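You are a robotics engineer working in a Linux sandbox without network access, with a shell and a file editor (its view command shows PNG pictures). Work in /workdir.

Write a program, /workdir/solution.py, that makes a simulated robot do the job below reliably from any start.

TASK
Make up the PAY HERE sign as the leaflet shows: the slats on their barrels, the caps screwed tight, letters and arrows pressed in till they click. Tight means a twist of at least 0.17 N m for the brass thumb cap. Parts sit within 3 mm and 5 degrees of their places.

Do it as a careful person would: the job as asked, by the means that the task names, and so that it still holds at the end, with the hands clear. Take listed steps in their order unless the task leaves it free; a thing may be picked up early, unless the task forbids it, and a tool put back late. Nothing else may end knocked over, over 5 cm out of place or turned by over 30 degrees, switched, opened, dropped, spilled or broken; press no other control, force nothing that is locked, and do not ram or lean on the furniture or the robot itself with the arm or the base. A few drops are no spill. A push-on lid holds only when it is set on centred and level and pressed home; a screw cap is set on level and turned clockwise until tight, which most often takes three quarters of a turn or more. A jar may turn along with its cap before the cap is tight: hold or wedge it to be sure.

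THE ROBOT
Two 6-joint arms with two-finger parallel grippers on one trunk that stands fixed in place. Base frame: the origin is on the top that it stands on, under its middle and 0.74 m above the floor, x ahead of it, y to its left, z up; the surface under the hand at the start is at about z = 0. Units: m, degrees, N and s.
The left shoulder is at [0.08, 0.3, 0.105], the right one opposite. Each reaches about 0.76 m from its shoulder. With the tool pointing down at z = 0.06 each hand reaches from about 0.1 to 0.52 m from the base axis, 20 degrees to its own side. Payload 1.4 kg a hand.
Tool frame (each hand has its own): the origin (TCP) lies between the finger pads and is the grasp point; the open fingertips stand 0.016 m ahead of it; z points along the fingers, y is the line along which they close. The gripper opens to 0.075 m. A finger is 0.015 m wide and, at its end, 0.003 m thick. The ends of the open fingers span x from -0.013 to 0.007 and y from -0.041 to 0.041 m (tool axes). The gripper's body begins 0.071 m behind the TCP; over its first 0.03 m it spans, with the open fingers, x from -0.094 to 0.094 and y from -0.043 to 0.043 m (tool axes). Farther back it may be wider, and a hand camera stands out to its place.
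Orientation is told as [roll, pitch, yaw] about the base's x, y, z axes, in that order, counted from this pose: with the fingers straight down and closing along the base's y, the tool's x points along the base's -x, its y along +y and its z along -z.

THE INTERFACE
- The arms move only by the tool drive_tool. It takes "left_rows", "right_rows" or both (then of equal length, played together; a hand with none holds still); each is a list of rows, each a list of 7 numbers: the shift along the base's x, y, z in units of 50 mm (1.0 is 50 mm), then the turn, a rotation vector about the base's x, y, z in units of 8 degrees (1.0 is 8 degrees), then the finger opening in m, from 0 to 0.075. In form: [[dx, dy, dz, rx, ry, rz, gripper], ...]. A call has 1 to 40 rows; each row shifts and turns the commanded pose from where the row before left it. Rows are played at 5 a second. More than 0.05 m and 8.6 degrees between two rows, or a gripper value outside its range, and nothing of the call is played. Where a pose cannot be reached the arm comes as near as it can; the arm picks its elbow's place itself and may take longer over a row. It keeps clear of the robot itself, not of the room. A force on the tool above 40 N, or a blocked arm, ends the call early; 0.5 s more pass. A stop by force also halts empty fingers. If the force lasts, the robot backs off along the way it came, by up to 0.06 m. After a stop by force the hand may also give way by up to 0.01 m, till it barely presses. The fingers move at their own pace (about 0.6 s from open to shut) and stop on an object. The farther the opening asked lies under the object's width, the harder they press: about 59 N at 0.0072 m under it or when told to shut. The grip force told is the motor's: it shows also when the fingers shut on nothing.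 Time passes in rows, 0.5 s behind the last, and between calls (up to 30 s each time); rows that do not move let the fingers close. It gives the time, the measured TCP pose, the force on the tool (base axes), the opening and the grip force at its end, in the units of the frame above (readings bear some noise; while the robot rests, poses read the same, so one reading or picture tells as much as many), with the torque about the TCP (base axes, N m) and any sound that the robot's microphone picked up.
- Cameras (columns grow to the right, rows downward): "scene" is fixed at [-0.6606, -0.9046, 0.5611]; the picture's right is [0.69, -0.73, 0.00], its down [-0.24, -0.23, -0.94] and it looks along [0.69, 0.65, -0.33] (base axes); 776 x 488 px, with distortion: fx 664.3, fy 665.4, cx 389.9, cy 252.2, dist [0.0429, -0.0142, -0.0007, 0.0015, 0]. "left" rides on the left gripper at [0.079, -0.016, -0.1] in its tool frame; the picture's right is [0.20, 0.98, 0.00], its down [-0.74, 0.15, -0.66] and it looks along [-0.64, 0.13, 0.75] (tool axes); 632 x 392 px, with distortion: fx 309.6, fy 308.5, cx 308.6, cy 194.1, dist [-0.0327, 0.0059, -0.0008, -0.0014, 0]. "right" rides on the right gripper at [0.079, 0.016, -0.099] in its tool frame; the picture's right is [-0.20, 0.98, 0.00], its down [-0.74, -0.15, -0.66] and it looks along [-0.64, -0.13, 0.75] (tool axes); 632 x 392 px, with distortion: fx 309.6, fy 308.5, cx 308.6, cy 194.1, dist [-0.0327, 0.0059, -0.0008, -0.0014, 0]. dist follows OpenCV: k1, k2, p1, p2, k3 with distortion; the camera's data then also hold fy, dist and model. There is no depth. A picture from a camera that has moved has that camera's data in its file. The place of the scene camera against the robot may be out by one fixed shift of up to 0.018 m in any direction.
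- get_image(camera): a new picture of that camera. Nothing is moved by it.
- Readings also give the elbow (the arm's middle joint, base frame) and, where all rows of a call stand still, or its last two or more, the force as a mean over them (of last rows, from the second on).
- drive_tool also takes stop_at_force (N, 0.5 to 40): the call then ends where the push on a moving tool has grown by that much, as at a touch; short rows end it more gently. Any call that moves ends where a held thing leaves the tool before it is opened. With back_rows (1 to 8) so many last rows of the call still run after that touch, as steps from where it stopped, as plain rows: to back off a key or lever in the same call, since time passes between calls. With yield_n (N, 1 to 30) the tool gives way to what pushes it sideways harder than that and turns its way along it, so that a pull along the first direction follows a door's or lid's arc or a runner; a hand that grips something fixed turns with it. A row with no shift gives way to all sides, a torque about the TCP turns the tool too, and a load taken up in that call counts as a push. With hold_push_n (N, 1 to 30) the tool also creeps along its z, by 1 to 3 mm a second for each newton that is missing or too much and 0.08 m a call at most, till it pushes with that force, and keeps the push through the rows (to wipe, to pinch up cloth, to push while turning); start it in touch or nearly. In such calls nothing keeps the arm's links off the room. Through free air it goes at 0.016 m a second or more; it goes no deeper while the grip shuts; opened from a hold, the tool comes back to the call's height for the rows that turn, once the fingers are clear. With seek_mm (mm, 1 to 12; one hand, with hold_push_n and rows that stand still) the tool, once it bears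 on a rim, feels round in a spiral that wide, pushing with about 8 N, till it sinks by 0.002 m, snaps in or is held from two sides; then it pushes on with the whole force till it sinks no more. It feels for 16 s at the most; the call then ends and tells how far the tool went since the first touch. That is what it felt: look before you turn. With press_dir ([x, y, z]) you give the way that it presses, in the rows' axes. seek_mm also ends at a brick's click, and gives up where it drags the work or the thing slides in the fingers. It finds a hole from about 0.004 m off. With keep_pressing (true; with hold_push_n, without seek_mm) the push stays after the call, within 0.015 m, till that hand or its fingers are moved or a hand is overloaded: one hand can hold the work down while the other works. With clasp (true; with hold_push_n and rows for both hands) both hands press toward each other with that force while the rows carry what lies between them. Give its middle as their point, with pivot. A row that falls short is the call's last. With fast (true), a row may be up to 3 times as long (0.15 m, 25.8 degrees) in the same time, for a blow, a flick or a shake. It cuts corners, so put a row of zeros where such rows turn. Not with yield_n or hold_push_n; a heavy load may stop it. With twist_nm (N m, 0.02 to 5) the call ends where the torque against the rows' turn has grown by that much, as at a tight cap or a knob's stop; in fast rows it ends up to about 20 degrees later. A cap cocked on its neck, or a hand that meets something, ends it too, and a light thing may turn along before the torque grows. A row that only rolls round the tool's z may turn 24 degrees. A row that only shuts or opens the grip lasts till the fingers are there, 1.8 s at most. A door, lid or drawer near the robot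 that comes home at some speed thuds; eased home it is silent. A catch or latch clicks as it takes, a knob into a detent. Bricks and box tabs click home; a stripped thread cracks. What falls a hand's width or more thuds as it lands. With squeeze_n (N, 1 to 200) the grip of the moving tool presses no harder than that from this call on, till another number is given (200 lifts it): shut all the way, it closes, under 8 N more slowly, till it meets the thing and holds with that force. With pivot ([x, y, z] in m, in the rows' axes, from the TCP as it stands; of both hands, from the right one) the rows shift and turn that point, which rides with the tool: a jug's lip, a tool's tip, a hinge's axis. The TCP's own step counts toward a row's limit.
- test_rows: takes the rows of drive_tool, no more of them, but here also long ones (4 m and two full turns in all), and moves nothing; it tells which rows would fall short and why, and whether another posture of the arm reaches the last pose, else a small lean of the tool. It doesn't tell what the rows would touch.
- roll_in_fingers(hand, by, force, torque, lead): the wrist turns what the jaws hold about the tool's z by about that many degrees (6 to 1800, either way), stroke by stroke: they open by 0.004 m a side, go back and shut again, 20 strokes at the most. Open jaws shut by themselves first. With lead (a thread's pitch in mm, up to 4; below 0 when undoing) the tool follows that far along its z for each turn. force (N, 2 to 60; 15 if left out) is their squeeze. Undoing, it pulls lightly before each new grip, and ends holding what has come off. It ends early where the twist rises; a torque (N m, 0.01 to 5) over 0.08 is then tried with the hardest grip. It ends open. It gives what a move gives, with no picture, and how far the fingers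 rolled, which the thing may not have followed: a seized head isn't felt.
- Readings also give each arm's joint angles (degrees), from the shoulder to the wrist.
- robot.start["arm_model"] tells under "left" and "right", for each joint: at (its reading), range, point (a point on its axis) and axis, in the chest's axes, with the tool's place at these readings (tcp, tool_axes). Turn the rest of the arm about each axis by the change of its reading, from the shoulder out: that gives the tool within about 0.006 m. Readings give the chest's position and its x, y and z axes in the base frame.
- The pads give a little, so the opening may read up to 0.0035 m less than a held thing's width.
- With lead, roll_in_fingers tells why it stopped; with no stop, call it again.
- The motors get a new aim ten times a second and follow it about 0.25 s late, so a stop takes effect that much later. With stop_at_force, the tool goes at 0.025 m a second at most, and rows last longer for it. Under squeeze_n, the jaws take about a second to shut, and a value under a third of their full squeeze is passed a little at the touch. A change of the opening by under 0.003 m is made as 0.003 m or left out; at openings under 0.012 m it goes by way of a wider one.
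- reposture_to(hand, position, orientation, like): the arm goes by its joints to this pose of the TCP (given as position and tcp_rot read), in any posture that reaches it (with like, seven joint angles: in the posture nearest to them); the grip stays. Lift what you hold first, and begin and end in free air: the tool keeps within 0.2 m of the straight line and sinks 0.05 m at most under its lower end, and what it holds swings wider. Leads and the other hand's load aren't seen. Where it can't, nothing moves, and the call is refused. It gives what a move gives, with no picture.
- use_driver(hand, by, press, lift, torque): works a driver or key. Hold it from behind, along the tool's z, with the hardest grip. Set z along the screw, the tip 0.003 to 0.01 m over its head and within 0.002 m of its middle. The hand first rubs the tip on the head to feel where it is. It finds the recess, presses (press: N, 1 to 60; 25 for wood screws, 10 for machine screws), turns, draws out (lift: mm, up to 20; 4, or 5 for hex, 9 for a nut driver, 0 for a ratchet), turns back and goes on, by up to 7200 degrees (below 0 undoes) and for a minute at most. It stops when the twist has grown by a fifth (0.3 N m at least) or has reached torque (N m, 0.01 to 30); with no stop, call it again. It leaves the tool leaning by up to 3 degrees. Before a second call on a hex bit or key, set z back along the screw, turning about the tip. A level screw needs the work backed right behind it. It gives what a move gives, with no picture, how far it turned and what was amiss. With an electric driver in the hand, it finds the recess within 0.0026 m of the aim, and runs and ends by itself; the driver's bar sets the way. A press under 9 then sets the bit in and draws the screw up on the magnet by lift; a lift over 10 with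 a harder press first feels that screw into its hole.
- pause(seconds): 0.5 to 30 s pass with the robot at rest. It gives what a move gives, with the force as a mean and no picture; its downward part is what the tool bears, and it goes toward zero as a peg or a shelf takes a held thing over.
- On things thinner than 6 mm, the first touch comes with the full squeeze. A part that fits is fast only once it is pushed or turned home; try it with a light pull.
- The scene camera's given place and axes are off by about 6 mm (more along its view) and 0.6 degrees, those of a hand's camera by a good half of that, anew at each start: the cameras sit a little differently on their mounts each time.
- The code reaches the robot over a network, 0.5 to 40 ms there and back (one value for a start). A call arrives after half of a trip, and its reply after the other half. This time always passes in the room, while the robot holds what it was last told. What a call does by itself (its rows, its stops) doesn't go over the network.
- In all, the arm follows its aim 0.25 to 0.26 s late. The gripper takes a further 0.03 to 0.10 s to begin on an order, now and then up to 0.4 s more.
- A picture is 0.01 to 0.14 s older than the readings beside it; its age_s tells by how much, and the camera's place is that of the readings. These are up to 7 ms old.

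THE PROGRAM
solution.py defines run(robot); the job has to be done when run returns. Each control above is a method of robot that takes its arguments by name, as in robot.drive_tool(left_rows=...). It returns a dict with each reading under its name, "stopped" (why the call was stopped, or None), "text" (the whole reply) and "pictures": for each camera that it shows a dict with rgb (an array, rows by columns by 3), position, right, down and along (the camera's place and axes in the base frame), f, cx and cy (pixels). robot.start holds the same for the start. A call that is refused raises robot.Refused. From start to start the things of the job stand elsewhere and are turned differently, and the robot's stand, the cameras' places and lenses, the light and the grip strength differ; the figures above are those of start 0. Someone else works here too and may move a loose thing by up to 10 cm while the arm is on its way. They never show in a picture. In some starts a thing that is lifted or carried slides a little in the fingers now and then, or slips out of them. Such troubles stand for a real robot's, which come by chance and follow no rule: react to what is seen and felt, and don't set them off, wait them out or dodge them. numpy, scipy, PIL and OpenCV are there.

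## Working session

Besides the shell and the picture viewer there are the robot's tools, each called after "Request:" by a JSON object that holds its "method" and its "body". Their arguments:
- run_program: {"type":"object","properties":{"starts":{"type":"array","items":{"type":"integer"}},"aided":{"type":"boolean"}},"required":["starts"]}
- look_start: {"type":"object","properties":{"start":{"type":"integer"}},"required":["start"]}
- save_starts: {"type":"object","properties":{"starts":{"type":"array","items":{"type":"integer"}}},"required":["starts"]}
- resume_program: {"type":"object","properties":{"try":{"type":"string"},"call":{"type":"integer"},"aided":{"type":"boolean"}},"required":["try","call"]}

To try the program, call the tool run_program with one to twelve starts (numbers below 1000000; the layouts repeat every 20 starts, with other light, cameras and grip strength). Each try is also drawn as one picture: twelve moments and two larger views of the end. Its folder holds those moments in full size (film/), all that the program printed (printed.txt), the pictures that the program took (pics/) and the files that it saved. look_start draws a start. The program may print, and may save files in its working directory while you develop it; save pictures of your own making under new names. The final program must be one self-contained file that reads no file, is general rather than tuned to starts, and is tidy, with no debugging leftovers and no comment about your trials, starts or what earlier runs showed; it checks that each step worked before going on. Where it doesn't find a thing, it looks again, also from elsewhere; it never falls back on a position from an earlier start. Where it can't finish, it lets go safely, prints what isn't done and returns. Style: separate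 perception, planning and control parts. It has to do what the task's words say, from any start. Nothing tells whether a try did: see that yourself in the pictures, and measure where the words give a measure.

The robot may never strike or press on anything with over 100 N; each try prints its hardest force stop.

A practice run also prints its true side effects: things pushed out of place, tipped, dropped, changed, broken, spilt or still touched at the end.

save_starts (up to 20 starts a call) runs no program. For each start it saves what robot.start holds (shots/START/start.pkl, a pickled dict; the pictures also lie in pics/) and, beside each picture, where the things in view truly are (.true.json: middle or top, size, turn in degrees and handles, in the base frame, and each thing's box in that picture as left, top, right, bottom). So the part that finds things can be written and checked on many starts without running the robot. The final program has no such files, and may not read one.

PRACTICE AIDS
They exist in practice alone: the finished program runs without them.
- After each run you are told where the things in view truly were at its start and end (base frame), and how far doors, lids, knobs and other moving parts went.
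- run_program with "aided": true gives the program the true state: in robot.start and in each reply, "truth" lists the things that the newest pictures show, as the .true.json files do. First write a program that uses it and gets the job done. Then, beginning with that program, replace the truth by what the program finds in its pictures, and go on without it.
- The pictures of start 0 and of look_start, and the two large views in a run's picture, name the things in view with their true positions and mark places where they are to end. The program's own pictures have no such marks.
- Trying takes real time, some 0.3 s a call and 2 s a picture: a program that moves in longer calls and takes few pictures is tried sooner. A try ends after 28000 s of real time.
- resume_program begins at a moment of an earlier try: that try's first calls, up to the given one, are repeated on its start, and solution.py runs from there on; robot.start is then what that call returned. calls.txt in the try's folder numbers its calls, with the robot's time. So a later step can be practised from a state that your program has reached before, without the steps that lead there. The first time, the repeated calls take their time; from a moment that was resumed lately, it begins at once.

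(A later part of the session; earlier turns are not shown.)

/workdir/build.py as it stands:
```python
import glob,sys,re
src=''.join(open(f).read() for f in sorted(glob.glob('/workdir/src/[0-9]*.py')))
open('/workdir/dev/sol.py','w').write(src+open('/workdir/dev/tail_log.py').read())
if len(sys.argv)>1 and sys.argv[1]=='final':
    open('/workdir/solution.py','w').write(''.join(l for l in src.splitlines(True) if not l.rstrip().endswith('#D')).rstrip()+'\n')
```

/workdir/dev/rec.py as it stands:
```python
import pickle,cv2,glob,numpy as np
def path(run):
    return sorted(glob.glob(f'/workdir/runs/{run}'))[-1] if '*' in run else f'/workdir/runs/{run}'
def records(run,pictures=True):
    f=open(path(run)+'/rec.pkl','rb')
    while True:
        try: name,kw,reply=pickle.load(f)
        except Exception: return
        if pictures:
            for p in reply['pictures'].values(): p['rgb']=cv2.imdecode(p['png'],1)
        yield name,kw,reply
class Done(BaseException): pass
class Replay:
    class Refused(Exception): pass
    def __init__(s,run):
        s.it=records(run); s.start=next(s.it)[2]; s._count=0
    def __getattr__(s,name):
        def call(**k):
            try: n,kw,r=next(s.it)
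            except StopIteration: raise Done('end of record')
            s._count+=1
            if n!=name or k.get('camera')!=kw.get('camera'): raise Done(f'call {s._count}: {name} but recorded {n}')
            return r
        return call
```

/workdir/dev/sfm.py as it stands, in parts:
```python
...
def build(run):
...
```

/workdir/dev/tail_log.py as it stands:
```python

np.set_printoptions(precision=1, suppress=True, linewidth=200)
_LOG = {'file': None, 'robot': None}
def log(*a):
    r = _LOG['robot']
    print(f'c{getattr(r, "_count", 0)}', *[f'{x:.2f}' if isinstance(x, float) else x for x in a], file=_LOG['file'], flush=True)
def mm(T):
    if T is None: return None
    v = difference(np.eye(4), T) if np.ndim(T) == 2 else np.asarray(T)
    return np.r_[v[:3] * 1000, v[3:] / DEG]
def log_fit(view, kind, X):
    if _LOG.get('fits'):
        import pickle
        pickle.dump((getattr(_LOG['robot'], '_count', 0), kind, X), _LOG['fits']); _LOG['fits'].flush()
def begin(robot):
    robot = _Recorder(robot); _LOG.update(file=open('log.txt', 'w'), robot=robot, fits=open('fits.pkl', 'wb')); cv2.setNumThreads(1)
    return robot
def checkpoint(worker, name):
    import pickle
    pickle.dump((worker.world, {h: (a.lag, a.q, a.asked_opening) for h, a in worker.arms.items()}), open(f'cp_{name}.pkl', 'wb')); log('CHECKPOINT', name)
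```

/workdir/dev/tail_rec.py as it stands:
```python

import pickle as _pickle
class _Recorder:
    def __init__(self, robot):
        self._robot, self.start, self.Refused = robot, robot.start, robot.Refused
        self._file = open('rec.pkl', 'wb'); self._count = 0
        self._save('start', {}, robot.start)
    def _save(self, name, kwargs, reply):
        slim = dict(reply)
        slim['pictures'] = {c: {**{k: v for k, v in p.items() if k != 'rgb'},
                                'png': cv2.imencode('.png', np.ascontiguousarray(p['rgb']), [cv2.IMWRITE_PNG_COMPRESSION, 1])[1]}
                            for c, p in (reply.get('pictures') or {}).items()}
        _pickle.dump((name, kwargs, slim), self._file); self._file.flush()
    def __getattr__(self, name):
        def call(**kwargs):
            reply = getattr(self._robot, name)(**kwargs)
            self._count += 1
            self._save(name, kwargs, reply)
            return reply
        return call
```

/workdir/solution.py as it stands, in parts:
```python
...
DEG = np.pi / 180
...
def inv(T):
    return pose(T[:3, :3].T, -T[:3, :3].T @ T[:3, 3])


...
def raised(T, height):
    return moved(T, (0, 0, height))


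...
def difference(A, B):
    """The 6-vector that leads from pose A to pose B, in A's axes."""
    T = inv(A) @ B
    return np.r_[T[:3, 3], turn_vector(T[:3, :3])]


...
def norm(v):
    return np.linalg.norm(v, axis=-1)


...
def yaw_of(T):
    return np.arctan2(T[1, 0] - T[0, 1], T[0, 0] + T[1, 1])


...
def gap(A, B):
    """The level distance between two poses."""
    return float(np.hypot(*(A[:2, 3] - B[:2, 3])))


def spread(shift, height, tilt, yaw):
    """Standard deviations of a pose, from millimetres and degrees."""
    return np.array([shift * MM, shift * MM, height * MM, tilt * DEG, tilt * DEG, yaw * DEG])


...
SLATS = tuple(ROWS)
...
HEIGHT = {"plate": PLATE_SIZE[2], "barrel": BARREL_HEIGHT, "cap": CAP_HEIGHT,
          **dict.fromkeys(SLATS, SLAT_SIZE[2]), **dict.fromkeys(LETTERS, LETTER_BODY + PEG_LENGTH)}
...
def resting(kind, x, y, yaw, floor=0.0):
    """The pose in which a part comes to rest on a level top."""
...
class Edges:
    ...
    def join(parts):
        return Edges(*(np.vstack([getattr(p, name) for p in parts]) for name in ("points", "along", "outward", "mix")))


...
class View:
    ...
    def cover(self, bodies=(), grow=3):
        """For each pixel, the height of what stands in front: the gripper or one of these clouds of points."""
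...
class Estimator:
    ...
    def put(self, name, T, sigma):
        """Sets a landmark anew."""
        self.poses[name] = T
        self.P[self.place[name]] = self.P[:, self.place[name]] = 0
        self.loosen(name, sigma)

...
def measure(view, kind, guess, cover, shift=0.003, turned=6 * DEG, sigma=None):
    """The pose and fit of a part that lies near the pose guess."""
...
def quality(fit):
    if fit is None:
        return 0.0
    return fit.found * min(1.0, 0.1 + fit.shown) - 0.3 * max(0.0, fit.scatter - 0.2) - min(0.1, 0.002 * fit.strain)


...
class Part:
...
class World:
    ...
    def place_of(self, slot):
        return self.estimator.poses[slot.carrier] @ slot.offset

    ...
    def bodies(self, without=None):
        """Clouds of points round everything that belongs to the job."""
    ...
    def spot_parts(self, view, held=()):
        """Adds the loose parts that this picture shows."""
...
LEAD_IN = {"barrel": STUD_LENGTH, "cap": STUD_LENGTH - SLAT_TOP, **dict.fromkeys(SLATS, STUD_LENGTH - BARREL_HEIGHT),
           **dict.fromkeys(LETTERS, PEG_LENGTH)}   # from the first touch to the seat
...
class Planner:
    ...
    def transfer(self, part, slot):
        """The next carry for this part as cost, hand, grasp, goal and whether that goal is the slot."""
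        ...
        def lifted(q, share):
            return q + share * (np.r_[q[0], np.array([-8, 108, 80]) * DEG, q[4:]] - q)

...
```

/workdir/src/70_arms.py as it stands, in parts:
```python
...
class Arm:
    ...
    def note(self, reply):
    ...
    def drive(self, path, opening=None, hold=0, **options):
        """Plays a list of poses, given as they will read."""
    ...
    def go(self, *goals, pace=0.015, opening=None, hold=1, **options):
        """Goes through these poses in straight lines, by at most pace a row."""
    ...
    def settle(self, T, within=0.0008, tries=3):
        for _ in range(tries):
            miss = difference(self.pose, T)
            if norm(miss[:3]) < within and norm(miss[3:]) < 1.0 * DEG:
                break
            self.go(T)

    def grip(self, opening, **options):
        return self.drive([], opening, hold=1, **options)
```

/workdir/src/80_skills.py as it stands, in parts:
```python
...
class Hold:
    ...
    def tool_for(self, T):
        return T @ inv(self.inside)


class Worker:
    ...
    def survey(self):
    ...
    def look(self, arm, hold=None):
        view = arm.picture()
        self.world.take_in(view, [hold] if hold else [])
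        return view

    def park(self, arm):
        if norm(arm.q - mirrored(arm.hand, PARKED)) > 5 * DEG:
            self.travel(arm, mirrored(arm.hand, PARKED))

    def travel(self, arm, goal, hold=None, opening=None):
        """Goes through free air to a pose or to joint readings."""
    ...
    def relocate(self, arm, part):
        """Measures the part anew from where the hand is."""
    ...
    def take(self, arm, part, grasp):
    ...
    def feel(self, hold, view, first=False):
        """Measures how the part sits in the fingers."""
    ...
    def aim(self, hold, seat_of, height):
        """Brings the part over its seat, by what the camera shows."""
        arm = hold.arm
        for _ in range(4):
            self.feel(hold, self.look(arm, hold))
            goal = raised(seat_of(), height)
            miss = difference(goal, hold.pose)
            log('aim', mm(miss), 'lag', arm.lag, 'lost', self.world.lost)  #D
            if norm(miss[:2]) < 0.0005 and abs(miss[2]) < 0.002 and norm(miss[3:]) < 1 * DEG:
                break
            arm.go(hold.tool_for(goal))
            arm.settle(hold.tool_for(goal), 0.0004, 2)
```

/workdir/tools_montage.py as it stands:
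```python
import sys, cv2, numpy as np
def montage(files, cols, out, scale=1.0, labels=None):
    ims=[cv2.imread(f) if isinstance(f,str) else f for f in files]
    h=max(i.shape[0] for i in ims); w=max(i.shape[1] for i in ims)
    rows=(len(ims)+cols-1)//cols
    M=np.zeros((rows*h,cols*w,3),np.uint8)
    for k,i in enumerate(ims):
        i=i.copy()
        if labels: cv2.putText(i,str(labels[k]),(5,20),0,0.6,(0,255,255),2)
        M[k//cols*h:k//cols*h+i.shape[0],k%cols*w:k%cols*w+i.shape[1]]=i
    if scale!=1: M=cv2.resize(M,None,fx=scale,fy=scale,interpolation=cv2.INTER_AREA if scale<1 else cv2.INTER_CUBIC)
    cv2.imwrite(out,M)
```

```bash
cd /workdir && cat src/50_finding.py; grep -v "track" runs/008_start5/log.txt | tail -22; echo; grep -v "track\|feel\|relocate" runs/008_start3/log.txt; cat dev/show.py; grep -n "^def \|^class " dev/util.py
```

```text
# =====================================================================
# Perception: finding things without knowing where they are
# =====================================================================

def disc(diameter):
    size = int(diameter) // 2 * 2 + 1
    return cv2.getStructuringElement(cv2.MORPH_ELLIPSE, (size, size))


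@dataclass
class Grid:
    """A level raster; rows run along x and columns along y."""
    corner: np.ndarray
    shape: tuple
    pace: float

    def points(self, z):
        cells = np.moveaxis(np.indices(self.shape), 0, -1) * self.pace + self.corner
        return np.dstack([cells, np.full(self.shape, z)])

    def cells(self, points):
        return np.round((np.asarray(points)[..., :2] - self.corner) / self.pace).astype(int)

    def value(self, image, points):
        cells = np.clip(self.cells(np.nan_to_num(points)), 0, np.array(self.shape) - 1)
        return image[cells[..., 0], cells[..., 1]]

    def hull(self, points, margin=0.0):
        """The mask of the cells under the points' hull."""
        mask = np.zeros(self.shape, np.uint8)
        outline = cv2.convexHull(self.cells(points)[:, ::-1].astype(np.int32))
        cv2.fillConvexPoly(mask, outline, 1)
        cv2.polylines(mask, [outline], True, 1, int(2 * margin / self.pace) + 1)
        return mask > 0


BENCH = Grid(np.array([-0.15, -0.9]), (240, 450), 0.004)
FINE = Grid(BENCH.corner, (480, 900), 0.002)


def steep(view, points):
    """Which points the camera looks down on, from not too far."""
    sight = view.camera[:3, 3] - points
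    return (sight[..., 2] > 0.5 * norm(sight)) & (norm(sight) < 0.55)


def from_above(view, image, grid, z, cover):
    """The image laid out on the grid at the height z, and where it is known."""
    points = grid.points(z)
    inside = apply(inv(view.camera), points)
    return view.sample(image, view.project(inside)), view.shows(cover, inside) & steep(view, points)


def table_colour(views):
    """The commonest pale colour ahead of the robot."""
    ahead = Grid(np.array([0.1, -0.5]), (40, 100), 0.01)
    colours = np.vstack([colour[known] for colour, known in (
        from_above(view, view.rgb, ahead, 0, view.cover(grow=6)) for view in views)]).astype(np.float32) + 1
    pale = colours[colours.max(axis=1) < 1.45 * colours.min(axis=1)]
    return np.median(pale[pale[:, 1] > 0.7 * np.percentile(pale[:, 1], 75)], axis=0)


def dark_spots(view, cover, z):
    """Where on a top at the height z there are small black discs."""
    red = view.colours(0.7)[..., 0]
    around = cv2.morphologyEx(red, cv2.MORPH_OPEN, disc(3))
    around = cv2.morphologyEx(around, cv2.MORPH_CLOSE, disc(np.clip(4.5 / (view.camera[2, 3] - z), 11, 41)))
    dark = ((red < 0.62 * around) & (around > 0.35)).astype(np.uint8)
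    _, _, stats, centres = cv2.connectedComponentsWithStats(dark)
    width, height, area = stats[1:, 2:].T
    good = (area >= 4) & (area > 0.5 * width * height) & (width < 2.5 * height) & (height < 2.5 * width)
    if not good.any():
        return np.zeros((0, 2))
    points = view.ground(centres[1:][good], z)
    return points[steep(view, points) & view.shows(cover, apply(inv(view.camera), points)), :2]


def slat_guesses(slat, spots, count=3):
    """Poses that lay the slat's holes on the most spots, each as x, y, yaw and scale."""
    holes = np.vstack([peg_holes(slat), [(-STUD_X, 0), (STUD_X, 0)]]) @ (1, 1j)
    spots = spots[:90] @ (1, 1j)
    a, b = np.triu_indices(len(holes), 1)
    i, j = np.nonzero(np.abs(np.abs(spots[:, None] - spots) - 0.11) < 0.06)
    factor = (spots[j] - spots[i])[:, None] / (holes[b] - holes[a])
    pair, model = np.nonzero(np.abs(np.abs(factor) - 1) < 0.08)
    factor = factor[pair, model]
    origin = spots[i[pair]] - factor * holes[a[model]]
    if not len(origin):
        return []
    laid = origin[:, None] + factor[:, None] * holes
    miss, nearest = cKDTree(np.c_[spots.real, spots.imag]).query(np.dstack([laid.real, laid.imag]),
                                                                 distance_upper_bound=0.003)
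    merit = np.clip(1 - (miss / 0.004) ** 2, 0, 1).sum(axis=1)
    guesses = []
    while len(guesses) < count and merit.max() > 4.2:
        best = np.argmax(merit)
        met = np.isfinite(miss[best])
        turned, middle = np.polyfit(holes[met], spots[nearest[best, met]], 1)
        guesses.append((middle.real, middle.imag, np.angle(turned), abs(turned)))
        merit[(np.abs(origin - middle) < 0.01) & (np.abs(factor - turned) < 0.2)] = merit[best] = 0
    return guesses


def find_slat(view, slat, cover, z=SLAT_SIZE[2]):
    """The slat's fit in this picture, found by the pattern of its holes."""
    eye = view.camera[:3, 3]
    for x, y, yaw, scale in slat_guesses(slat, dark_spots(view, cover, z)):
        T = flat(*(eye + (np.array([x, y, z]) - eye) / scale), yaw)
        fit = fit_edges(view, functools.partial(model_edges, slat), inv(view.camera) @ T, spread(5, 10, 4, 3), cover,
                        (4, 3, 2, 1.5, 1.5))
        if fit and fit.found > 0.7 and fit.shown > 0.3:
            return fit
    return None


def plate_guess(views):
    """The rough pose of the biggest green patch, with its far side as the top."""
    votes = np.zeros(BENCH.shape)
    for view in views:
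        colour, known = from_above(view, view.colours(1.5), BENCH, PLATE_SIZE[2], view.cover())
        green = (colour[..., 1] > 1.25 * colour[..., 0]) & (colour[..., 1] > 0.2)
        votes += known * np.where(green, 1, -0.6)
    patch = cv2.morphologyEx((votes > 0).astype(np.uint8), cv2.MORPH_OPEN, np.ones((2, 2), np.uint8))
    count, labels, stats, _ = cv2.connectedComponentsWithStats(cv2.morphologyEx(patch, cv2.MORPH_CLOSE, disc(5)))
    if count < 2:
        return None
    points = BENCH.points(0)[labels == 1 + np.argmax(stats[1:, cv2.CC_STAT_AREA])][:, :2]
    middle, size, angle = cv2.minAreaRect(points.astype(np.float32))
    if abs(max(size) - PLATE_SIZE[0]) > 0.04 or abs(min(size) - PLATE_SIZE[1]) > 0.04:
        return None
    yaw = angle * DEG + (np.pi / 2 if size[0] < size[1] else 0)
    return flat(*middle, PLATE_SIZE[2], yaw % np.pi - np.pi)


def leaflet_pose(grey):
    """Where the leaflet stands, told by its foot: a long dark line between the table and the paler paper."""
    along = np.linspace(-0.5, 0.5, 40) * (LEAFLET_WIDTH - 0.02)
    ends = [(x, side * (LEAFLET_WIDTH / 2 + inward), -np.sign(inward) / 12) for x in (0.012, 0.02, 0.028)
            for side in (-1, 1) for inward in (-0.02, -0.012, 0.016, 0.024)]
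    pattern = np.array([(x, y, weight / 40) for y in along for x, weight in ((-0.016, 0.6), (-0.004, -2), (0.012, 1.4))] + ends)
    middles = Grid(np.array([0.35, -0.4]), (90, 200), BENCH.pace).points(0)[..., :2].reshape(-1, 2)
    best = (0.15, None)
    for yaw in np.arange(-12, 12.1, 1) * DEG:
        score = BENCH.value(grey, middles[:, None] + pattern[:, :2] @ rz(yaw)[:2, :2].T) @ pattern[:, 2]
        if score.max() > best[0]:
            best = (score.max(), flat(*middles[np.argmax(score)], 0, yaw))
    return best[1]


def fixed_heights(views, flat_things):
    """The height map of what stands on the bench and is no part: boxes, leaflet, letter holder and the robot's feet."""
    total, seen, brown = np.zeros(BENCH.shape), np.zeros(BENCH.shape), np.ones(BENCH.shape, bool)
    for view in views:
        colour, known = from_above(view, view.colours(1.0), BENCH, 0, view.cover(grow=6))
        total, seen = total + known * colour[..., 1], seen + known
        brown &= ~known | (colour[..., 0] > 1.3 * colour[..., 2])
    taken = np.any([BENCH.hull(points, 0.016) for points in flat_things], axis=0)
    brown = cv2.morphologyEx((brown & (seen > 0) & ~taken).astype(np.uint8), cv2.MORPH_CLOSE, disc(3))
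    count, labels = cv2.connectedComponents(cv2.morphologyEx(brown, cv2.MORPH_OPEN, np.ones((2, 2), np.uint8)))
    spots = np.vstack([dark_spots(view, view.cover(), PEGBOARD_HEIGHT) for view in views])
    holes = np.bincount(BENCH.value(labels, spots), minlength=count)
    cells = BENCH.points(0)
    heights = np.zeros(BENCH.shape)
    for label in range(1, count):
        patch = cells[labels == label][:, :2].astype(np.float32)
        area = len(patch) * BENCH.pace ** 2
        if holes[label] > 12 and 0.02 < area < 0.05:
            heights[BENCH.hull(cv2.boxPoints(cv2.minAreaRect(patch)))] = PEGBOARD_HEIGHT
        elif area > 0.003:
            heights[BENCH.hull(patch) if area < 0.07 else labels == label] = BOX_HEIGHT
    grey = np.where((seen > 0) & ~taken & (heights == 0), total / np.maximum(seen, 1), 1.0)
    leaflet = leaflet_pose(np.clip(grey, 0.55, 1.4))
    if leaflet is not None:
        behind, aside, _ = np.moveaxis(apply(inv(leaflet), cells), -1, 0)
        under = (behind > -0.004) & (np.abs(aside) < LEAFLET_WIDTH / 2 + 0.004)
        heights[under] = np.minimum(0.02 + behind[under] / np.tan(LEAFLET_LEAN), 0.35)
    for hand in HANDS:
        offset = cells - BASE[hand]
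        heights[(np.abs(offset[..., 0]) < 0.04) & (np.abs(offset[..., 1]) < 0.105)] = 0.004
        heights[norm(offset[..., :2]) < 0.045] = 0.16
    heights[norm(cells[..., :2]) < 0.056] = 0.04
    heights[(cells[..., 0] < 0.035) & (np.abs(cells[..., 1]) < 0.04)] = 0.6
    return heights


def part_tint(colour, kind):
    """How much each pixel has the colour of this kind of part."""
    red, green, blue = np.moveaxis(colour, -1, 0) + 0.03
    if kind in BRASS:
        return (np.minimum(red, green) - blue) / (green + blue)
    return (red - green) / (red + green) if kind == "arrow" else blue / 2


def part_seeds(view, cover):
    """Points where the picture has a small white, red or brass patch, each with the kinds it may be."""
    colour = view.colours(1.0)
    per_metre = view.focal[0] / max(view.camera[2, 3] - 0.02, 0.1)
    white = tuple(kind for kind in LETTERS if kind != "arrow")
    seeds = []
    for kinds, width, least, contrast in ((white, 0.022, 0.8, 0.085), (("arrow",), 0.045, 0.6, 0.1), (BRASS, 0.042, 0.6, 0.11)):
        tint = part_tint(colour, kinds[0])
        size = int(width * per_metre)
        patches = cv2.morphologyEx(tint, cv2.MORPH_TOPHAT, np.ones((size, size), np.uint8)) > contrast
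        patches &= (cover < HIDDEN) & (tint > {white: 0.5, ("arrow",): 0.19, BRASS: 0.17}[kinds])
        patches = cv2.morphologyEx(patches.astype(np.uint8), cv2.MORPH_OPEN, disc(0.0035 * per_metre))
        _, _, stats, centres = cv2.connectedComponentsWithStats(patches)
        centres = centres[1:][stats[1:, cv2.CC_STAT_AREA] > least * 1e-4 * per_metre ** 2]
        points = view.ground(centres, 0.016) if len(centres) else []
        seeds += [(point, kinds) for point in points if steep(view, point)]
    return seeds


STENCIL, STENCIL_YAWS = Grid(np.full(2, -0.030), (41, 41), 0.0015), np.arange(0, 360, 7.5) * DEG


@functools.lru_cache(maxsize=None)
def stencils(kind):
    """For each yaw, +1 inside the letter and -1 in a band around it."""
    fine = Grid(STENCIL.corner - 0.0005, (123, 123), 0.0005)
    result = []
    for yaw in STENCIL_YAWS:
        shape = np.zeros(fine.shape, np.uint8)
        cv2.fillPoly(shape, [fine.cells(ring @ rz(yaw)[:2, :2].T)[:, ::-1].astype(np.int32) for ring in OUTLINES[kind]], 1)
        signed = 2.0 * shape - cv2.dilate(shape, disc(17))
        result.append(cv2.resize(signed, STENCIL.shape, interpolation=cv2.INTER_AREA).ravel())
    return np.array(result, np.float32)


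def letter_guesses(view, point, kinds, z, count=3):
    """The kinds, places and yaws whose stencils agree best with the picture round this point."""
    patch = Grid(point[:2] + STENCIL.corner - 10 * STENCIL.pace, (61, 61), STENCIL.pace)
    tint = view.sample(part_tint(view.colours(0.8), kinds[0]), view.pixels(patch.points(z)))
    windows = np.lib.stride_tricks.sliding_window_view(tint, STENCIL.shape).reshape(21 * 21, -1).T
    guesses = []
    for kind in kinds:
        signed = stencils(kind)
        weight = np.abs(signed) / np.abs(signed).sum(axis=1, keepdims=True)
        centred = np.sign(signed) - np.sum(weight * np.sign(signed), axis=1, keepdims=True)
        variance = (weight @ windows ** 2 - (weight @ windows) ** 2 + 1e-4) * np.sum(weight * centred ** 2, axis=1)[:, None]
        agreement = (weight * centred) @ windows / np.sqrt(variance)
        for _ in range(2):
            turned, window = np.unravel_index(np.argmax(agreement), agreement.shape)
            middle = point[:2] + (np.array(divmod(window, 21)) - 10) * STENCIL.pace
            guesses.append((float(agreement.max()), kind, *middle, STENCIL_YAWS[turned]))
            agreement[np.abs(wrap(STENCIL_YAWS - STENCIL_YAWS[turned])) < 40 * DEG] = -1
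    guesses.sort(reverse=True)
    return [guess[1:] for guess in guesses[:count] if guess[0] > max(0.5, guesses[0][0] - 0.12)]


def measure(view, kind, guess, cover, shift=0.003, turned=6 * DEG, sigma=None):
    """The pose and fit of a part that lies near the pose guess."""
    edges_from = functools.partial(model_edges, kind)
    expected = inv(view.camera) @ guess
    pace = max(1.3 * norm(expected[:3, 3]) / view.focal[0], shift / 10)
    yaws = (0,) if kind in BRASS else np.linspace(-turned, turned, 2 * int(turned / (3 * DEG)) + 1)
    start, _ = best_match(view, edges_from, inv(view.camera) @ jiggled(guess, shift, pace, yaws), cover)
    if sigma is None:
        sigma = spread(5, 0.6, 3 if kind in LEAN else 0.7, 8)
    fit = fit_edges(view, edges_from, start, sigma, cover, (3, 2, 1.5))
    return (view.camera @ fit.X, fit) if fit else (guess, None)


def quality(fit):
    if fit is None:
        return 0.0
    return fit.found * min(1.0, 0.1 + fit.shown) - 0.3 * max(0.0, fit.scatter - 0.2) - min(0.1, 0.002 * fit.strain)


c139 feel barrel (0.73, 0.58, 4) [-0.5  0.3  0.5  0.6  0.2 -0. ] w 18.20
c139 aim [-0.7  0.6 -0.4 -0.1 -0.5 -0. ] lag -1.00 lost set()
c143 feel barrel (0.67, 0.56, 15) [ 0.5  0.2  0.7  0.5  0.1 -0. ] w 17.50
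c143 aim [-0.9 -1.1 -0.7  0.  -0.3 -0.1] lag -1.00 lost set()
c147 down 38.00 [ 1.2 -0.1 38.7 -0.1  0.1  0.2] F [0.5 0.  0.6] None 
c148 down 32.00 [ 1.   0.3 37.6  0.2  0.   0.2] F [2.5 0.4 5.8] None 
c152 PLAN barrel right 0.77 True tilt 0.00
c155 relocate barrel q 0.80 (0.84, 1.0, 12) [  1.4  -1.4   0.1  -0.1   1.  -13.3]
c157 relocate barrel q 0.82 (0.85, 1.0, 13) [-0.   0.4  0.1 -0.1 -0.1 14.2]
c161 at grasp [ 0.   0.4 -3.6 -0.4  0.  -0. ] F [ 0.2 -0.2  0.7]
c163 gripped 18.50 of 20.00 56.00 [ 0.1  0.1  0.3 -0.1 -0.  -0. ] F [-1.2 -0.7 -0.4]
c165 feel barrel (0.67, 0.6, 6) [-0.4 -0.4 -0.1 -0.5 -0.1 -0. ] w 18.50
c167 feel barrel (0.92, 0.6, 11) [-0.1  0.1  0.1  0.7 -0.3  0. ] w 18.50
c167 aim [-1.4 -1.8 10.9 -0.7  0.1  0.6] lag 1.00 lost set()
c171 feel barrel (0.94, 0.59, 4) [-0.1 -0.   0.1 -0.3  0.4 -0. ] w 18.50
c171 aim [-0.5  0.9 -2.8  0.5  0.1 -0. ] lag -1.00 lost set()
c175 feel barrel (0.94, 0.6, 3) [-0.  -0.   0.   0.2 -0.1  0. ] w 18.50
c175 aim [-0.2 -0.6 -0.9 -0.2  0.  -0.2] lag -0.26 lost set()
c179 feel barrel (0.92, 0.6, 1) [-0.  -0.   0.1  0.1 -0.2  0. ] w 18.50
c179 aim [0.6 1.3 1.2 0.  0.  0.1] lag -0.54 lost set()
c183 down 38.00 [ 0.9  0.7 41.   0.2 -0.3 -0. ] F [-0.6 -1.3 -0.1] None 
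c184 down 32.00 [ 0.8  0.8 39.   0.4 -0.4  0.1] F [ 1.1 -0.2  3.7] None 

c52 [('P', 0.99), ('E', 0.98), ('Y', 1.0), ('R', 0.98), ('H', 1.0), ('A', 1.0), ('E', 0.98), ('arrow', 0.95), ('barrel', 0.98), ('arrow', 0.98), ('cap', 0.87), ('cap', 0.97), ('barrel', 0.93), ('barrel', 0.94), ('cap', 0.94), ('cap', 0.92), ('barrel', 0.93)]
c52 PLAN barrel right 0.60 True tilt 0.00
c58 at grasp [ 0.3  0.6 -0.8  0.1 -0.  -0.1] F [-0.2  0.6  0.4]
c61 gripped 18.60 of 20.00 51.80 [-0.1 -1.1  1.4 -0.2 -0.1  0. ] F [-0.7  0.1  0.3]
c65 aim [-0.2  2.7 11.6  0.9 -0.3  0.2] lag 1.00 lost set()
c69 aim [ 1.  -0.7  0.4 -0.3  0.1  0. ] lag -1.00 lost set()
c73 aim [-0.  -0.5  0.3 -0.3 -0.2 -0.1] lag 1.00 lost set()
c74 down 38.00 [-0.8  0.7 38.5  0.1 -0.1 -0. ] F [0.8 1.7 0.8] None 
c75 down 32.00 [-0.2  0.1 30.4  0.1 -0.1  0. ] F [ 0.4  0.7 -1.1] None 
c76 down 20.00 [-0.1  0.  21.2  0.1 -0.1  0. ] F [ 0.2  1.1 -0.3] None 
c77 down 8.00 [ 0.  -0.2 10.9  0.1  0.2  0.2] F [-0.8  0.6  0.7] None 
c78 down 2.00 [ 0.1 -0.1  1.8  0.   0.2  0.2] F [-3.5 -4.8 -1.4] None 
c79 down 0 [ 0.3  0.1  0.2 -0.1  0.  -0.1] F [-0.9  0.3  0. ] None 
c80 down -2.00 [-0.4  0.2 -0.4  0.2  0.   0.1] F [-0.3 -2.1  0.5] None 
c81 down -4.00 [ 0.2  0.2 -0.6  0.5 -0.1 -0. ] F [1.2 3.1 3.8] None 
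c85 PLAN barrel right 0.03 True tilt 0.00
c93 at grasp [-0.  -0.7 -1.7  0.1 -0.2 -0. ] F [0.1 0.8 2.5]
c96 gripped 17.80 of 20.00 52.20 [ 0.7  1.2  0.2 -0.2  0.4  0. ] F [-0.8 -0.7 -0.3]
c100 aim [ 2.  -0.1 12.4 -0.  -0.2 -0.2] lag 1.00 lost set()
c104 aim [-0.8 -0.2 -0.6  0.2  0.3 -0. ] lag 0.76 lost set()
c108 aim [ 0.1 -0.2  0.5  0.2 -0.2 -0. ] lag 0.35 lost set()
c109 down 38.00 [ 0.3  0.6 39.2  0.2  0.3 -0.1] F [ 0.8 -0.7  0.4] None 
c110 down 32.00 [-0.3 -0.2 31.  -0.1 -0.2  0.1] F [0.6 0.4 0.1] None 
c111 down 20.00 [ 0.1 -0.  20.8 -0.2 -0.   0.2] F [ 0.3 -0.2  0.2] None 
c112 down 8.00 [ 0.1 -0.3  7.8 -0.2  0.   0.1] F [-0.5 -0.1  0.1] None 
c113 down 2.00 [-0.2 -0.3  0.8  0.3  0.1 -0.3] F [ 0.5 -0.4  0.3] None 
c114 down 0 [0.  0.  0.8 0.3 0.1 0.1] F [-0.6  0.  -0.2] None 
c115 down -2.00 [ 0.2 -0.1  0.2 -0.1 -0.4 -0.1] F [1.8 0.3 2.7] None 
c116 down -4.00 [ 0.2 -0.  -0.1 -0.4 -0.3 -0.1] F [-1.3 -0.2  4. ] None 
c120 PLAN barrel right 0.77 True tilt 0.00
c128 at grasp [-0.7  1.2 -3.  -0.3 -0.1  0.2] F [-0.8 -0.8  0.2]
c131 gripped 18.80 of 20.00 51.60 [-0.1 -1.1  0.8  0.1 -0.1 -0.2] F [-1.6  1.  -1. ]
c135 aim [ 0.9  0.2 12.7  1.  -0.6 -0.3] lag 1.00 lost set()
c139 aim [-0.  -2.1 -0.9  0.3  0.4  0.1] lag -1.00 lost set()
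c143 aim [ 0.2  0.6  1.  -0.1 -0.2 -0.2] lag 0.58 lost set()
c147 aim [ 0.3 -1.1 -0.3  0.3 -0.4  0.1] lag 0.57 lost set()
c151 down 38.00 [ 0.3  0.2 40.1 -0.2  0.  -0.3] F [-0.4  0.4  0. ] None 
c152 down 32.00 [-0.2  0.2 33.4 -0.1  0.5 -0. ] F [ 0.1  0.8 -0.4] None 
c153 down 20.00 [-0.3  0.1 21.3 -0.1  0.2  0.1] F [-1.3 -0.2  0. ] None 
c154 down 8.00 [ 0.1  0.5  7.6 -0.1  0.   0. ] F [-0.6  2.3 -0.6] None 
c155 down 2.00 [-0.2 -0.3  3.1 -0.1 -0.2  0.1] F [ 0.2 -0.4 -0.8] None 
c156 down 0 [ 0.   0.1 -0.9  0.   0.1  0.1] F [-0.2 -0.4  0.1] None 
c157 down -2.00 [-0.  -0.4 -0.9  0.   0.1  0.2] F [ 0.8 -0.5  1.6] None 
c158 down -4.00 [-0.  -0.3 -1.   0.   0.1  0.1] F [0.4 1.5 2.4] None 
c162 PLAN barrel right 0.81 True tilt 0.00
c170 at grasp [-0.   0.9 -0.1 -0.3  0.2  0.2] F [ 1.4 -0.9  0.3]
c173 gripped 18.60 of 20.00 51.70 [-0.2 -0.2 -0.6  0.2 -0.1  0.1] F [ 1.  -0.8 -0.4]
c175 SETBACK the barrel does not sit in the fingers as it should
import sys,cv2,numpy as np
sys.path.insert(0,'/workdir')
from tools_montage import montage
from rec import *
def pics(run):
    out=[];last=None
    for i,(n,k,r) in enumerate(records(run)):
        if 'left_position' in r: last=r
        if n=='get_image': out.append((k['camera'],r['pictures'][k['camera']],last,i))
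    return out
if __name__=='__main__':
    P=pics(sys.argv[1]); idx=[i for i in eval(sys.argv[2]) if i<len(P)]
    montage([P[i][1]['rgb'][::-1,::-1,::-1] for i in idx],int(sys.argv[3]),'/workdir/tmp/a.png',labels=[f'{i} c{P[i][3]}' for i in idx],scale=float(sys.argv[4]))
6:def load_views(run):
18:def overlay(view,items,scale=2,mask=None):
25:def truth(start):
31:def cal_views(s):
37:def kind_of(n): return NAMES.get(n,n[0].upper() if 'shaped' in n else n)
38:def gauge(w,s):
```

```bash
cd /workdir/dev && cat > t7.py <<'E'
import sys,numpy as np
from rec import *
np.set_printoptions(precision=1,suppress=True,linewidth=200)
a,b=int(sys.argv[2]),int(sys.argv[3]); cmd={}; last={}
for i,(n,k,r) in enumerate(records(sys.argv[1],False)):
    if 'left_position' not in r: continue
    for h in('left','right'):
        p=np.array(r[h+'_position'])*1000
        if h not in cmd: cmd[h]=p.copy(); last[h]=p
        if h+'_rows' in k or k.get('hand')==h:
            rows=np.array(k.get(h+'_rows',np.zeros((1,7)))); d=rows[:,:3].sum(0)*50; cmd[h]+=d
            if a<=i<=b: print(i,h[0],len(rows),'t',round(r['t'],1),'cmd',d,'got',p-last[h],'off',p-cmd[h],'F',np.array(r[h+'_ft_force']),'q',np.array(r[h+'_joint angles']),{x:y for x,y in k.items() if 'rows' not in x},r['stopped'] or '')
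        last[h]=p
E
python3 t7.py 008_start5 58 88; python3 - <<'E'
from rec import *
for i,(n,k,r) in enumerate(records('008_start5',False)):
    if i==84: print(r['text']); print([x for x in r])
E
```

```text
58 l 2 t 78.9 cmd [-0.3 -0.1  1.7] got [0.3 0.1 0. ] off [ 0.5 -0.1 -1.7] F [ 1.2 -0.4  0.2] q [ 5.9 35.8  0.  77.2 68.1 90.8 97.4] {} 
59 l 2 t 79.8 cmd [-0.6 -0.1  1.7] got [-1.2  0.2  0.5] off [-0.1  0.2 -2.9] F [-0.1  0.4 -0.6] q [ 5.9 35.8  0.  77.1 68.5 90.8 97.4] {} 
60 l 4 t 81.2 cmd [  0.6  -0.4 -14.8] got [  2.4   0.2 -10.2] off [1.7 0.8 1.7] F [0.6 0.2 0.1] q [ 5.9 35.4  0.  80.  64.6 90.8 97.4] {} 
61 l 2 t 82.1 cmd [-1.9 -0.7 -4.6] got [-3.4 -0.6 -4.9] off [0.2 0.9 1.3] F [-0.1  0.5 -0.2] q [ 6.  35.7  0.  80.7 64.5 90.8 97.3] {} 
62 l 2 t 83.0 cmd [ 1.4 -0.5  0.3] got [ 1.  -0.5  0.3] off [-0.2  0.9  1.3] F [0.9 0.2 0.4] q [ 6.1 36.   0.  80.1 65.  90.8 97.8] {} 
63 l 1 t 83.9 cmd [0. 0. 0.] got [ 0.1 -0.1  0. ] off [-0.1  0.8  1.3] F [-0.4 -0.3  0.1] q [ 6.1 36.1  0.  80.1 64.9 90.8 97.8] {} 
64 l 4 t 85.3 cmd [ 0.  0. 22.] got [-2.4 -0.5 15.2] off [-2.5  0.3 -5.5] F [-0.7 -0.4 -0.9] q [ 6.2 35.6  0.  77.3 68.9 90.8 97.8] {} 
66 l 7 t 87.4 cmd [-121.7   71.5   55. ] got [-119.2   72.8   60.8] off [-0.1  1.6  0.4] F [-0.4  0.4 -0.7] q [ -5.6   4.1   0.  106.   70.7  90.5  98. ] {} 
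68 l 2 t 88.4 cmd [ -2.3  -0.3 -14.4] got [ -2.8  -1.4 -14.9] off [-0.6  0.5 -0.1] F [ 0.5 -0.4 -0.9] q [ -5.6   4.9   0.  108.7  68.3  90.1  98. ] {} 
69 l 2 t 89.3 cmd [0.5 1.1 0.5] got [ 0.8  1.3 -0.4] off [-0.3  0.7 -1. ] F [ 1.  -0.1 -0.7] q [ -6.1   4.8   0.  109.   67.8  89.6  97.5] {} 
70 l 2 t 90.3 cmd [-0.3 -0.5  0.9] got [-0.2 -0.6 -0.1] off [-0.2  0.6 -1.9] F [ 0.5  0.1 -1.7] q [ -6.    4.8   0.  108.9  67.8  89.6  97.3] {} 
72 l 2 t 91.3 cmd [-0.  -0.1  1.1] got [0.3 0.2 1. ] off [ 0.1  0.9 -2. ] F [ 0.2 -0.3 -0.3] q [ -5.9   4.6   0.  108.9  67.8  89.9  97.5] {} 
73 l 2 t 92.2 cmd [-0.3 -0.5  0.1] got [-0.7 -0.2  0.5] off [-0.3  1.2 -1.5] F [ 1.5  0.  -0.4] q [ -5.9   4.3   0.  109.1  67.8  89.8  97.5] {} 
74 l 2 t 93.2 cmd [ 0.4 -0.2 -0.4] got [0.3 0.  0. ] off [-0.4  1.4 -1.1] F [ 0.3 -0.4  0.4] q [ -5.9   4.4   0.  109.1  67.7  89.8  97.5] {} 
76 l 2 t 94.2 cmd [ 0.1 -0.5 -0.5] got [0. 0. 0.] off [-0.4  1.9 -0.6] F [-0.8  0.1  0.1] q [ -5.9   4.4   0.  109.1  67.7  89.8  97.5] {} 
77 l 2 t 95.2 cmd [ 0.1 -0.5 -0.5] got [-0.3 -1.4 -0.6] off [-0.8  0.9 -0.7] F [-3.2  0.1 -1. ] q [ -5.5   4.4   0.  109.1  67.7  89.9  97.7] {} 
78 l 2 t 96.1 cmd [0.4 1.1 0.1] got [0.4 0.8 0.4] off [-0.8  0.6 -0.4] F [-1.1 -0.5 -1.4] q [ -5.8   4.4   0.  109.1  67.7  89.8  97.5] {} 
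80 l 2 t 97.1 cmd [ 0.3  0.8 -0.1] got [ 0.3  0.2 -0.4] off [-0.7  0.  -0.6] F [-0.4 -0.7 -0.9] q [ -5.8   4.5   0.  109.1  67.6  89.9  97.8] {} 
81 l 2 t 98.0 cmd [-0.   0.5  0.3] got [-0.7  0.5 -0.1] off [-1.4  0.  -1. ] F [-0.5 -0.9 -0.4] q [ -5.9   4.5   0.  109.1  67.8  89.9  97.7] {} 
82 l 2 t 99.0 cmd [0.7 0.1 0.4] got [0.7 0.3 0.2] off [-1.4  0.2 -1.2] F [-0.7 -0.6 -0.5] q [ -5.7   4.6   0.  108.8  67.9  90.2  97.8] {} 
83 l 4 t 100.3 cmd [-0.1 -0.7 -5.8] got [ 1.1  0.  -3.8] off [-0.2  0.9  0.8] F [ 0.3 -0.7  0.1] q [ -5.7   4.9   0.  109.4  66.9  90.2  97.8] {} 
84 l 5 t 101.8 cmd [-1.2 -0.8 -8. ] got [ 0.1 -0.2 -1. ] off [1.1 1.5 7.8] F [1.9 0.6 6.4] q [ -5.7   4.9   0.  109.7  66.6  90.   97.7] {} 
86 l 1 t 103.3 cmd [0. 0. 0.] got [-0.8  0.2  0.1] off [0.3 1.7 7.9] F [ 0.4 -0.9  0.7] q [ -5.8   4.9   0.  109.6  66.8  90.1  97.7] {} 
87 l 5 t 104.8 cmd [ 0.2 -0.1 55. ] got [ 0.8 -0.8 44.4] off [ 0.9  1.  -2.7] F [ 0.5 -0.2 -0.9] q [-5.8  4.7  0.  99.8 77.5 89.8 97.3] {} 
t: 101.8
left_position: [0.3543, 0.286, 0.0804]
left_tcp_rot: [1.2, -0.2, 103.4]
left_ft_force: [1.9, 0.6, 6.4]
left_mean force: [1.7, 0.9, 6.9]
left_moment: [0.05, 0.08, -0.01]
left_width: 0.0185
left_grasp_force: 55.7
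left_joint angles: [-5.7, 4.9, 0.0, 109.7, 66.6, 90.0, 97.7]
left_elbow: [0.1021, 0.3039, 0.368]
right_position: [0.164, -0.4499, 0.1042]
right_tcp_rot: [0.1, 5.2, -54.7]
right_ft_force: [0.5, -0.9, -0.1]
right_mean force: [0.09, -0.29, 0.2]
right_moment: [0.02, 0.0, 0.05]
right_width: 0.0
right_grasp_force: 39.4
right_joint angles: [-55.3, -4.9, 0.0, 115.1, 75.0, 89.9, -0.5]
right_elbow: [0.059, -0.298, 0.3679]
left joints allow a turn about the tool's z of: [230.0, -20.0]
chest position: [0.0001, -0.0, 0.1051]
chest axes: [[1.0, 0.0, 0.0001], [0.0, 1.0, 0.0001], [-0.0001, -0.0001, 1.0]]
['stopped', 'text', 't', 'left_position', 'left_tcp_rot', 'left_ft_force', 'left_mean force', 'left_moment', 'left_width', 'left_grasp_force', 'left_joint angles', 'left_elbow', 'right_position', 'right_tcp_rot', 'right_ft_force', 'right_mean force', 'right_moment', 'right_width', 'right_grasp_force', 'right_joint angles', 'right_elbow', "left joints allow a turn about the tool's z of", 'chest position', 'chest axes', 'pictures']
```

```bash
cd /workdir && cat > mk.py <<'E'
"""mk.py exp.py : solution.py = import of the built sources (frozen copy) + experiment"""
import sys,subprocess
subprocess.run(['python3','/workdir/build.py'])
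open('/workdir/solution.py','w').write("import sys\nsys.path.insert(0,'/workdir/dev')\nfrom sol import *\nimport sol\n"+open(sys.argv[1]).read())
E
python3 - <<'E'
import re
s=open('/workdir/build.py').read()
s=s.replace("src+open('/workdir/dev/tail_log.py').read()","src+open('/workdir/dev/tail_rec.py').read()+open('/workdir/dev/tail_log.py').read()")
open('/workdir/build.py','w').write(s)
s=open('/workdir/dev/tail_log.py').read()
s=s.replace("def log(*a):","def said(r):\n    keep=[l for l in r['text'].splitlines() if not l.startswith(('t:','left','right','chest'))]\n    return ' | '.join(keep)+(' STOP '+str(r['stopped']) if r['stopped'] else '')\ndef log(*a):")
open('/workdir/dev/tail_log.py','w').write(s)
s=open('/workdir/src/70_arms.py').read()
s=s.replace('''    def grip(self, opening, **options):''','''    def press(self, force, rows=3, **options):
        """Creeps straight down till the tool pushes with this force."""
        return self.drive([], hold=rows, hold_push_n=force, press_dir=[0, 0, -1], **options)

    def grip(self, opening, **options):''')
open('/workdir/src/70_arms.py','w').write(s)
s=open('/workdir/src/80_skills.py').read()
s=s.replace("for _ in range(4):\n            self.feel","for _ in range(3):\n            self.feel").replace("norm(miss[:2]) < 0.0005 and abs(miss[2]) < 0.002","norm(miss[:2]) < 0.001 and abs(miss[2]) < 0.003").replace("            arm.settle(hold.tool_for(goal), 0.0004, 2)\n","            arm.settle(hold.tool_for(goal), 0.0007, 2)\n")
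open('/workdir/src/80_skills.py','w').write(s)
E
cat > dev/exp2.py <<'E'
import traceback
def run(robot):
    robot=begin(robot); W=Worker(robot); W.survey(); w=W.world
    log([(p.kind,round(p.quality,2)) for p in w.loose])
    for n,slot in enumerate(w.slots):
      if n in (0,4,6,10): checkpoint(W,str(n))
      for attempt in range(3):
       arm=None
       try:
        if slot.kind in SLATS: parts=[Part(slot.kind,w.estimator.poses[slot.kind])]
        else: parts=[p for p in w.loose if p.kind==slot.kind]
        if not parts: break
        part=min(parts,key=lambda p:gap(p.pose,w.place_of(slot)))
        cost,hand,grasp,goal,final=W.planner.transfer(part,slot)
        log('PLAN',slot.kind,hand,cost,final,'tilt',grasp.tilt/DEG,'width',grasp.width*1000)
        if cost>45: break
        arm=W.arms[hand]
        hold=W.take(arm,part,grasp)
        if not final:
            W.travel(arm,hold.tool_for(raised(goal,0.02)),hold); W.feel(hold,W.look(arm,hold))
            arm.go(hold.tool_for(raised(goal,0.003))); r=arm.press(3); log('setdown',mm(difference(goal,hold.pose)),said(r))
            T=hold.pose; arm.grip(grasp.opening); arm.go(raised(arm.pose,0.035))
            part.pose=resting(part.kind,*T[:2,3],yaw_of(T),goal[2,3]-HEIGHT[part.kind])
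            if part.kind in SLATS: w.estimator.put(part.kind,part.pose,spread(3,0.3,0.1,2)); w.lifted.discard(part.kind)
            else: w.loose.append(part)
            W.relocate(arm,part)
            continue
        rel=inv(w.place_of(slot))@goal; seat=lambda:w.place_of(slot)@rel; lead=LEAD_IN[slot.kind]
        W.travel(arm,hold.tool_for(raised(seat(),lead+0.012)),hold)
        W.aim(hold,seat,lead+0.004)
        force={'barrel':6,'cap':5,'oak':8,'walnut':8}.get(slot.kind,20)
        t=r0=None
        r=arm.press(force,seek_mm=3); log('seek',slot.kind,mm(difference(seat(),hold.pose)),'F',arm.force,'M',arm.moment*100,'t',r['t'],said(r))
        try: W.feel(hold,W.look(arm,hold)); log('after',mm(difference(seat(),hold.pose)))
        except Setback: pass
        if slot.kind=='cap':
            for k in range(3):
                r=robot.roll_in_fingers(hand=hand,by=720,force=20,torque=0.25,lead=1.25); arm.note(r); arm.asked_opening=arm.opening
                log('roll',mm(difference(seat(),hold.pose)),'w',arm.opening*1000,'F',arm.force,'M',arm.moment*100,'t',r['t'],said(r)); W.look(arm,hold)
                if 'twist' in r['text'] or 'tight' in r['text']: break
        T=hold.pose
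        arm.grip(grasp.opening); arm.go(raised(arm.pose,0.035 if slot.kind!='barrel' else 0.05)); slot.done=True
        if slot.kind in SLATS: w.estimator.put(slot.kind,T,spread(2,3,1,1)); w.lifted.discard(slot.kind)
        view=W.look(arm)
        if slot.kind in SLATS: log('CHECK',mm(difference(seat(),w.estimator.poses[slot.kind])),w.lost)
        else:
            T,fit=measure(view,slot.kind,seat(),view.cover(w.bodies(without=slot)),0.003,sigma=spread(3,4,3,5)); log('CHECK',quality(fit),mm(difference(seat(),T)))
        break
       except Setback as e:
        log('SETBACK',e); arm.grip(0.06); arm.go(raised(arm.pose,0.04)); 
        if slot.kind in SLATS: return
        if part in w.loose: w.loose.remove(part)
        w.spot_parts(W.look(arm))
       except Exception:
        log(traceback.format_exc()); return
    for a in W.arms.values(): W.park(a)
E
python3 mk.py dev/exp2.py && python3 dev/show.py 2>/dev/null; cd dev && python3 show.py 008_start3 "range(52,70)" 3 0.8 ; grep -n "" ../runs/008_start3/log.txt | tail -8
```

```text
125:c166   track plate (0.74, 0.17, 20) sur 7
126:c166   track walnut (1.0, 0.18, 32) sur 30
127:c166 relocate barrel q 0.82 (0.85, 1.0, 12) [ 0.3 -0.3  0.4 -0.4  0.4 -9.4]
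128:c170 at grasp [-0.   0.9 -0.1 -0.3  0.2  0.2] F [ 1.4 -0.9  0.3]
129:c173 gripped 18.60 of 20.00 51.70 [-0.2 -0.2 -0.6  0.2 -0.1  0.1] F [ 1.  -0.8 -0.4]
130:c175   track plate (0.83, 0.18, 24) sur 1
131:c175 feel failed 0.44 18.60
132:c175 SETBACK the barrel does not sit in the fingers as it shouldTraceback (most recent call last):
  File "/workdir/dev/show.py", line 13, in <module>
    montage([P[i][1]['rgb'][::-1,::-1,::-1] for i in idx],int(sys.argv[3]),'/workdir/tmp/a.png',labels=[f'{i} c{P[i][3]}' for i in idx],scale=float(sys.argv[4]))
    ~~~~~~~^^^^^^^^^^^^^^^^^^^^^^^^^^^^^^^^^^^^^^^^^^^^^^^^^^^^^^^^^^^^^^^^^^^^^^^^^^^^^^^^^^^^^^^^^^^^^^^^^^^^^^^^^^^^^^^^^^^^^^^^^^^^^^^^^^^^^^^^^^^^^^^^^^^^^^
  File "/workdir/tools_montage.py", line 4, in montage
    h=max(i.shape[0] for i in ims); w=max(i.shape[1] for i in ims)
ValueError: max() iterable argument is empty
```

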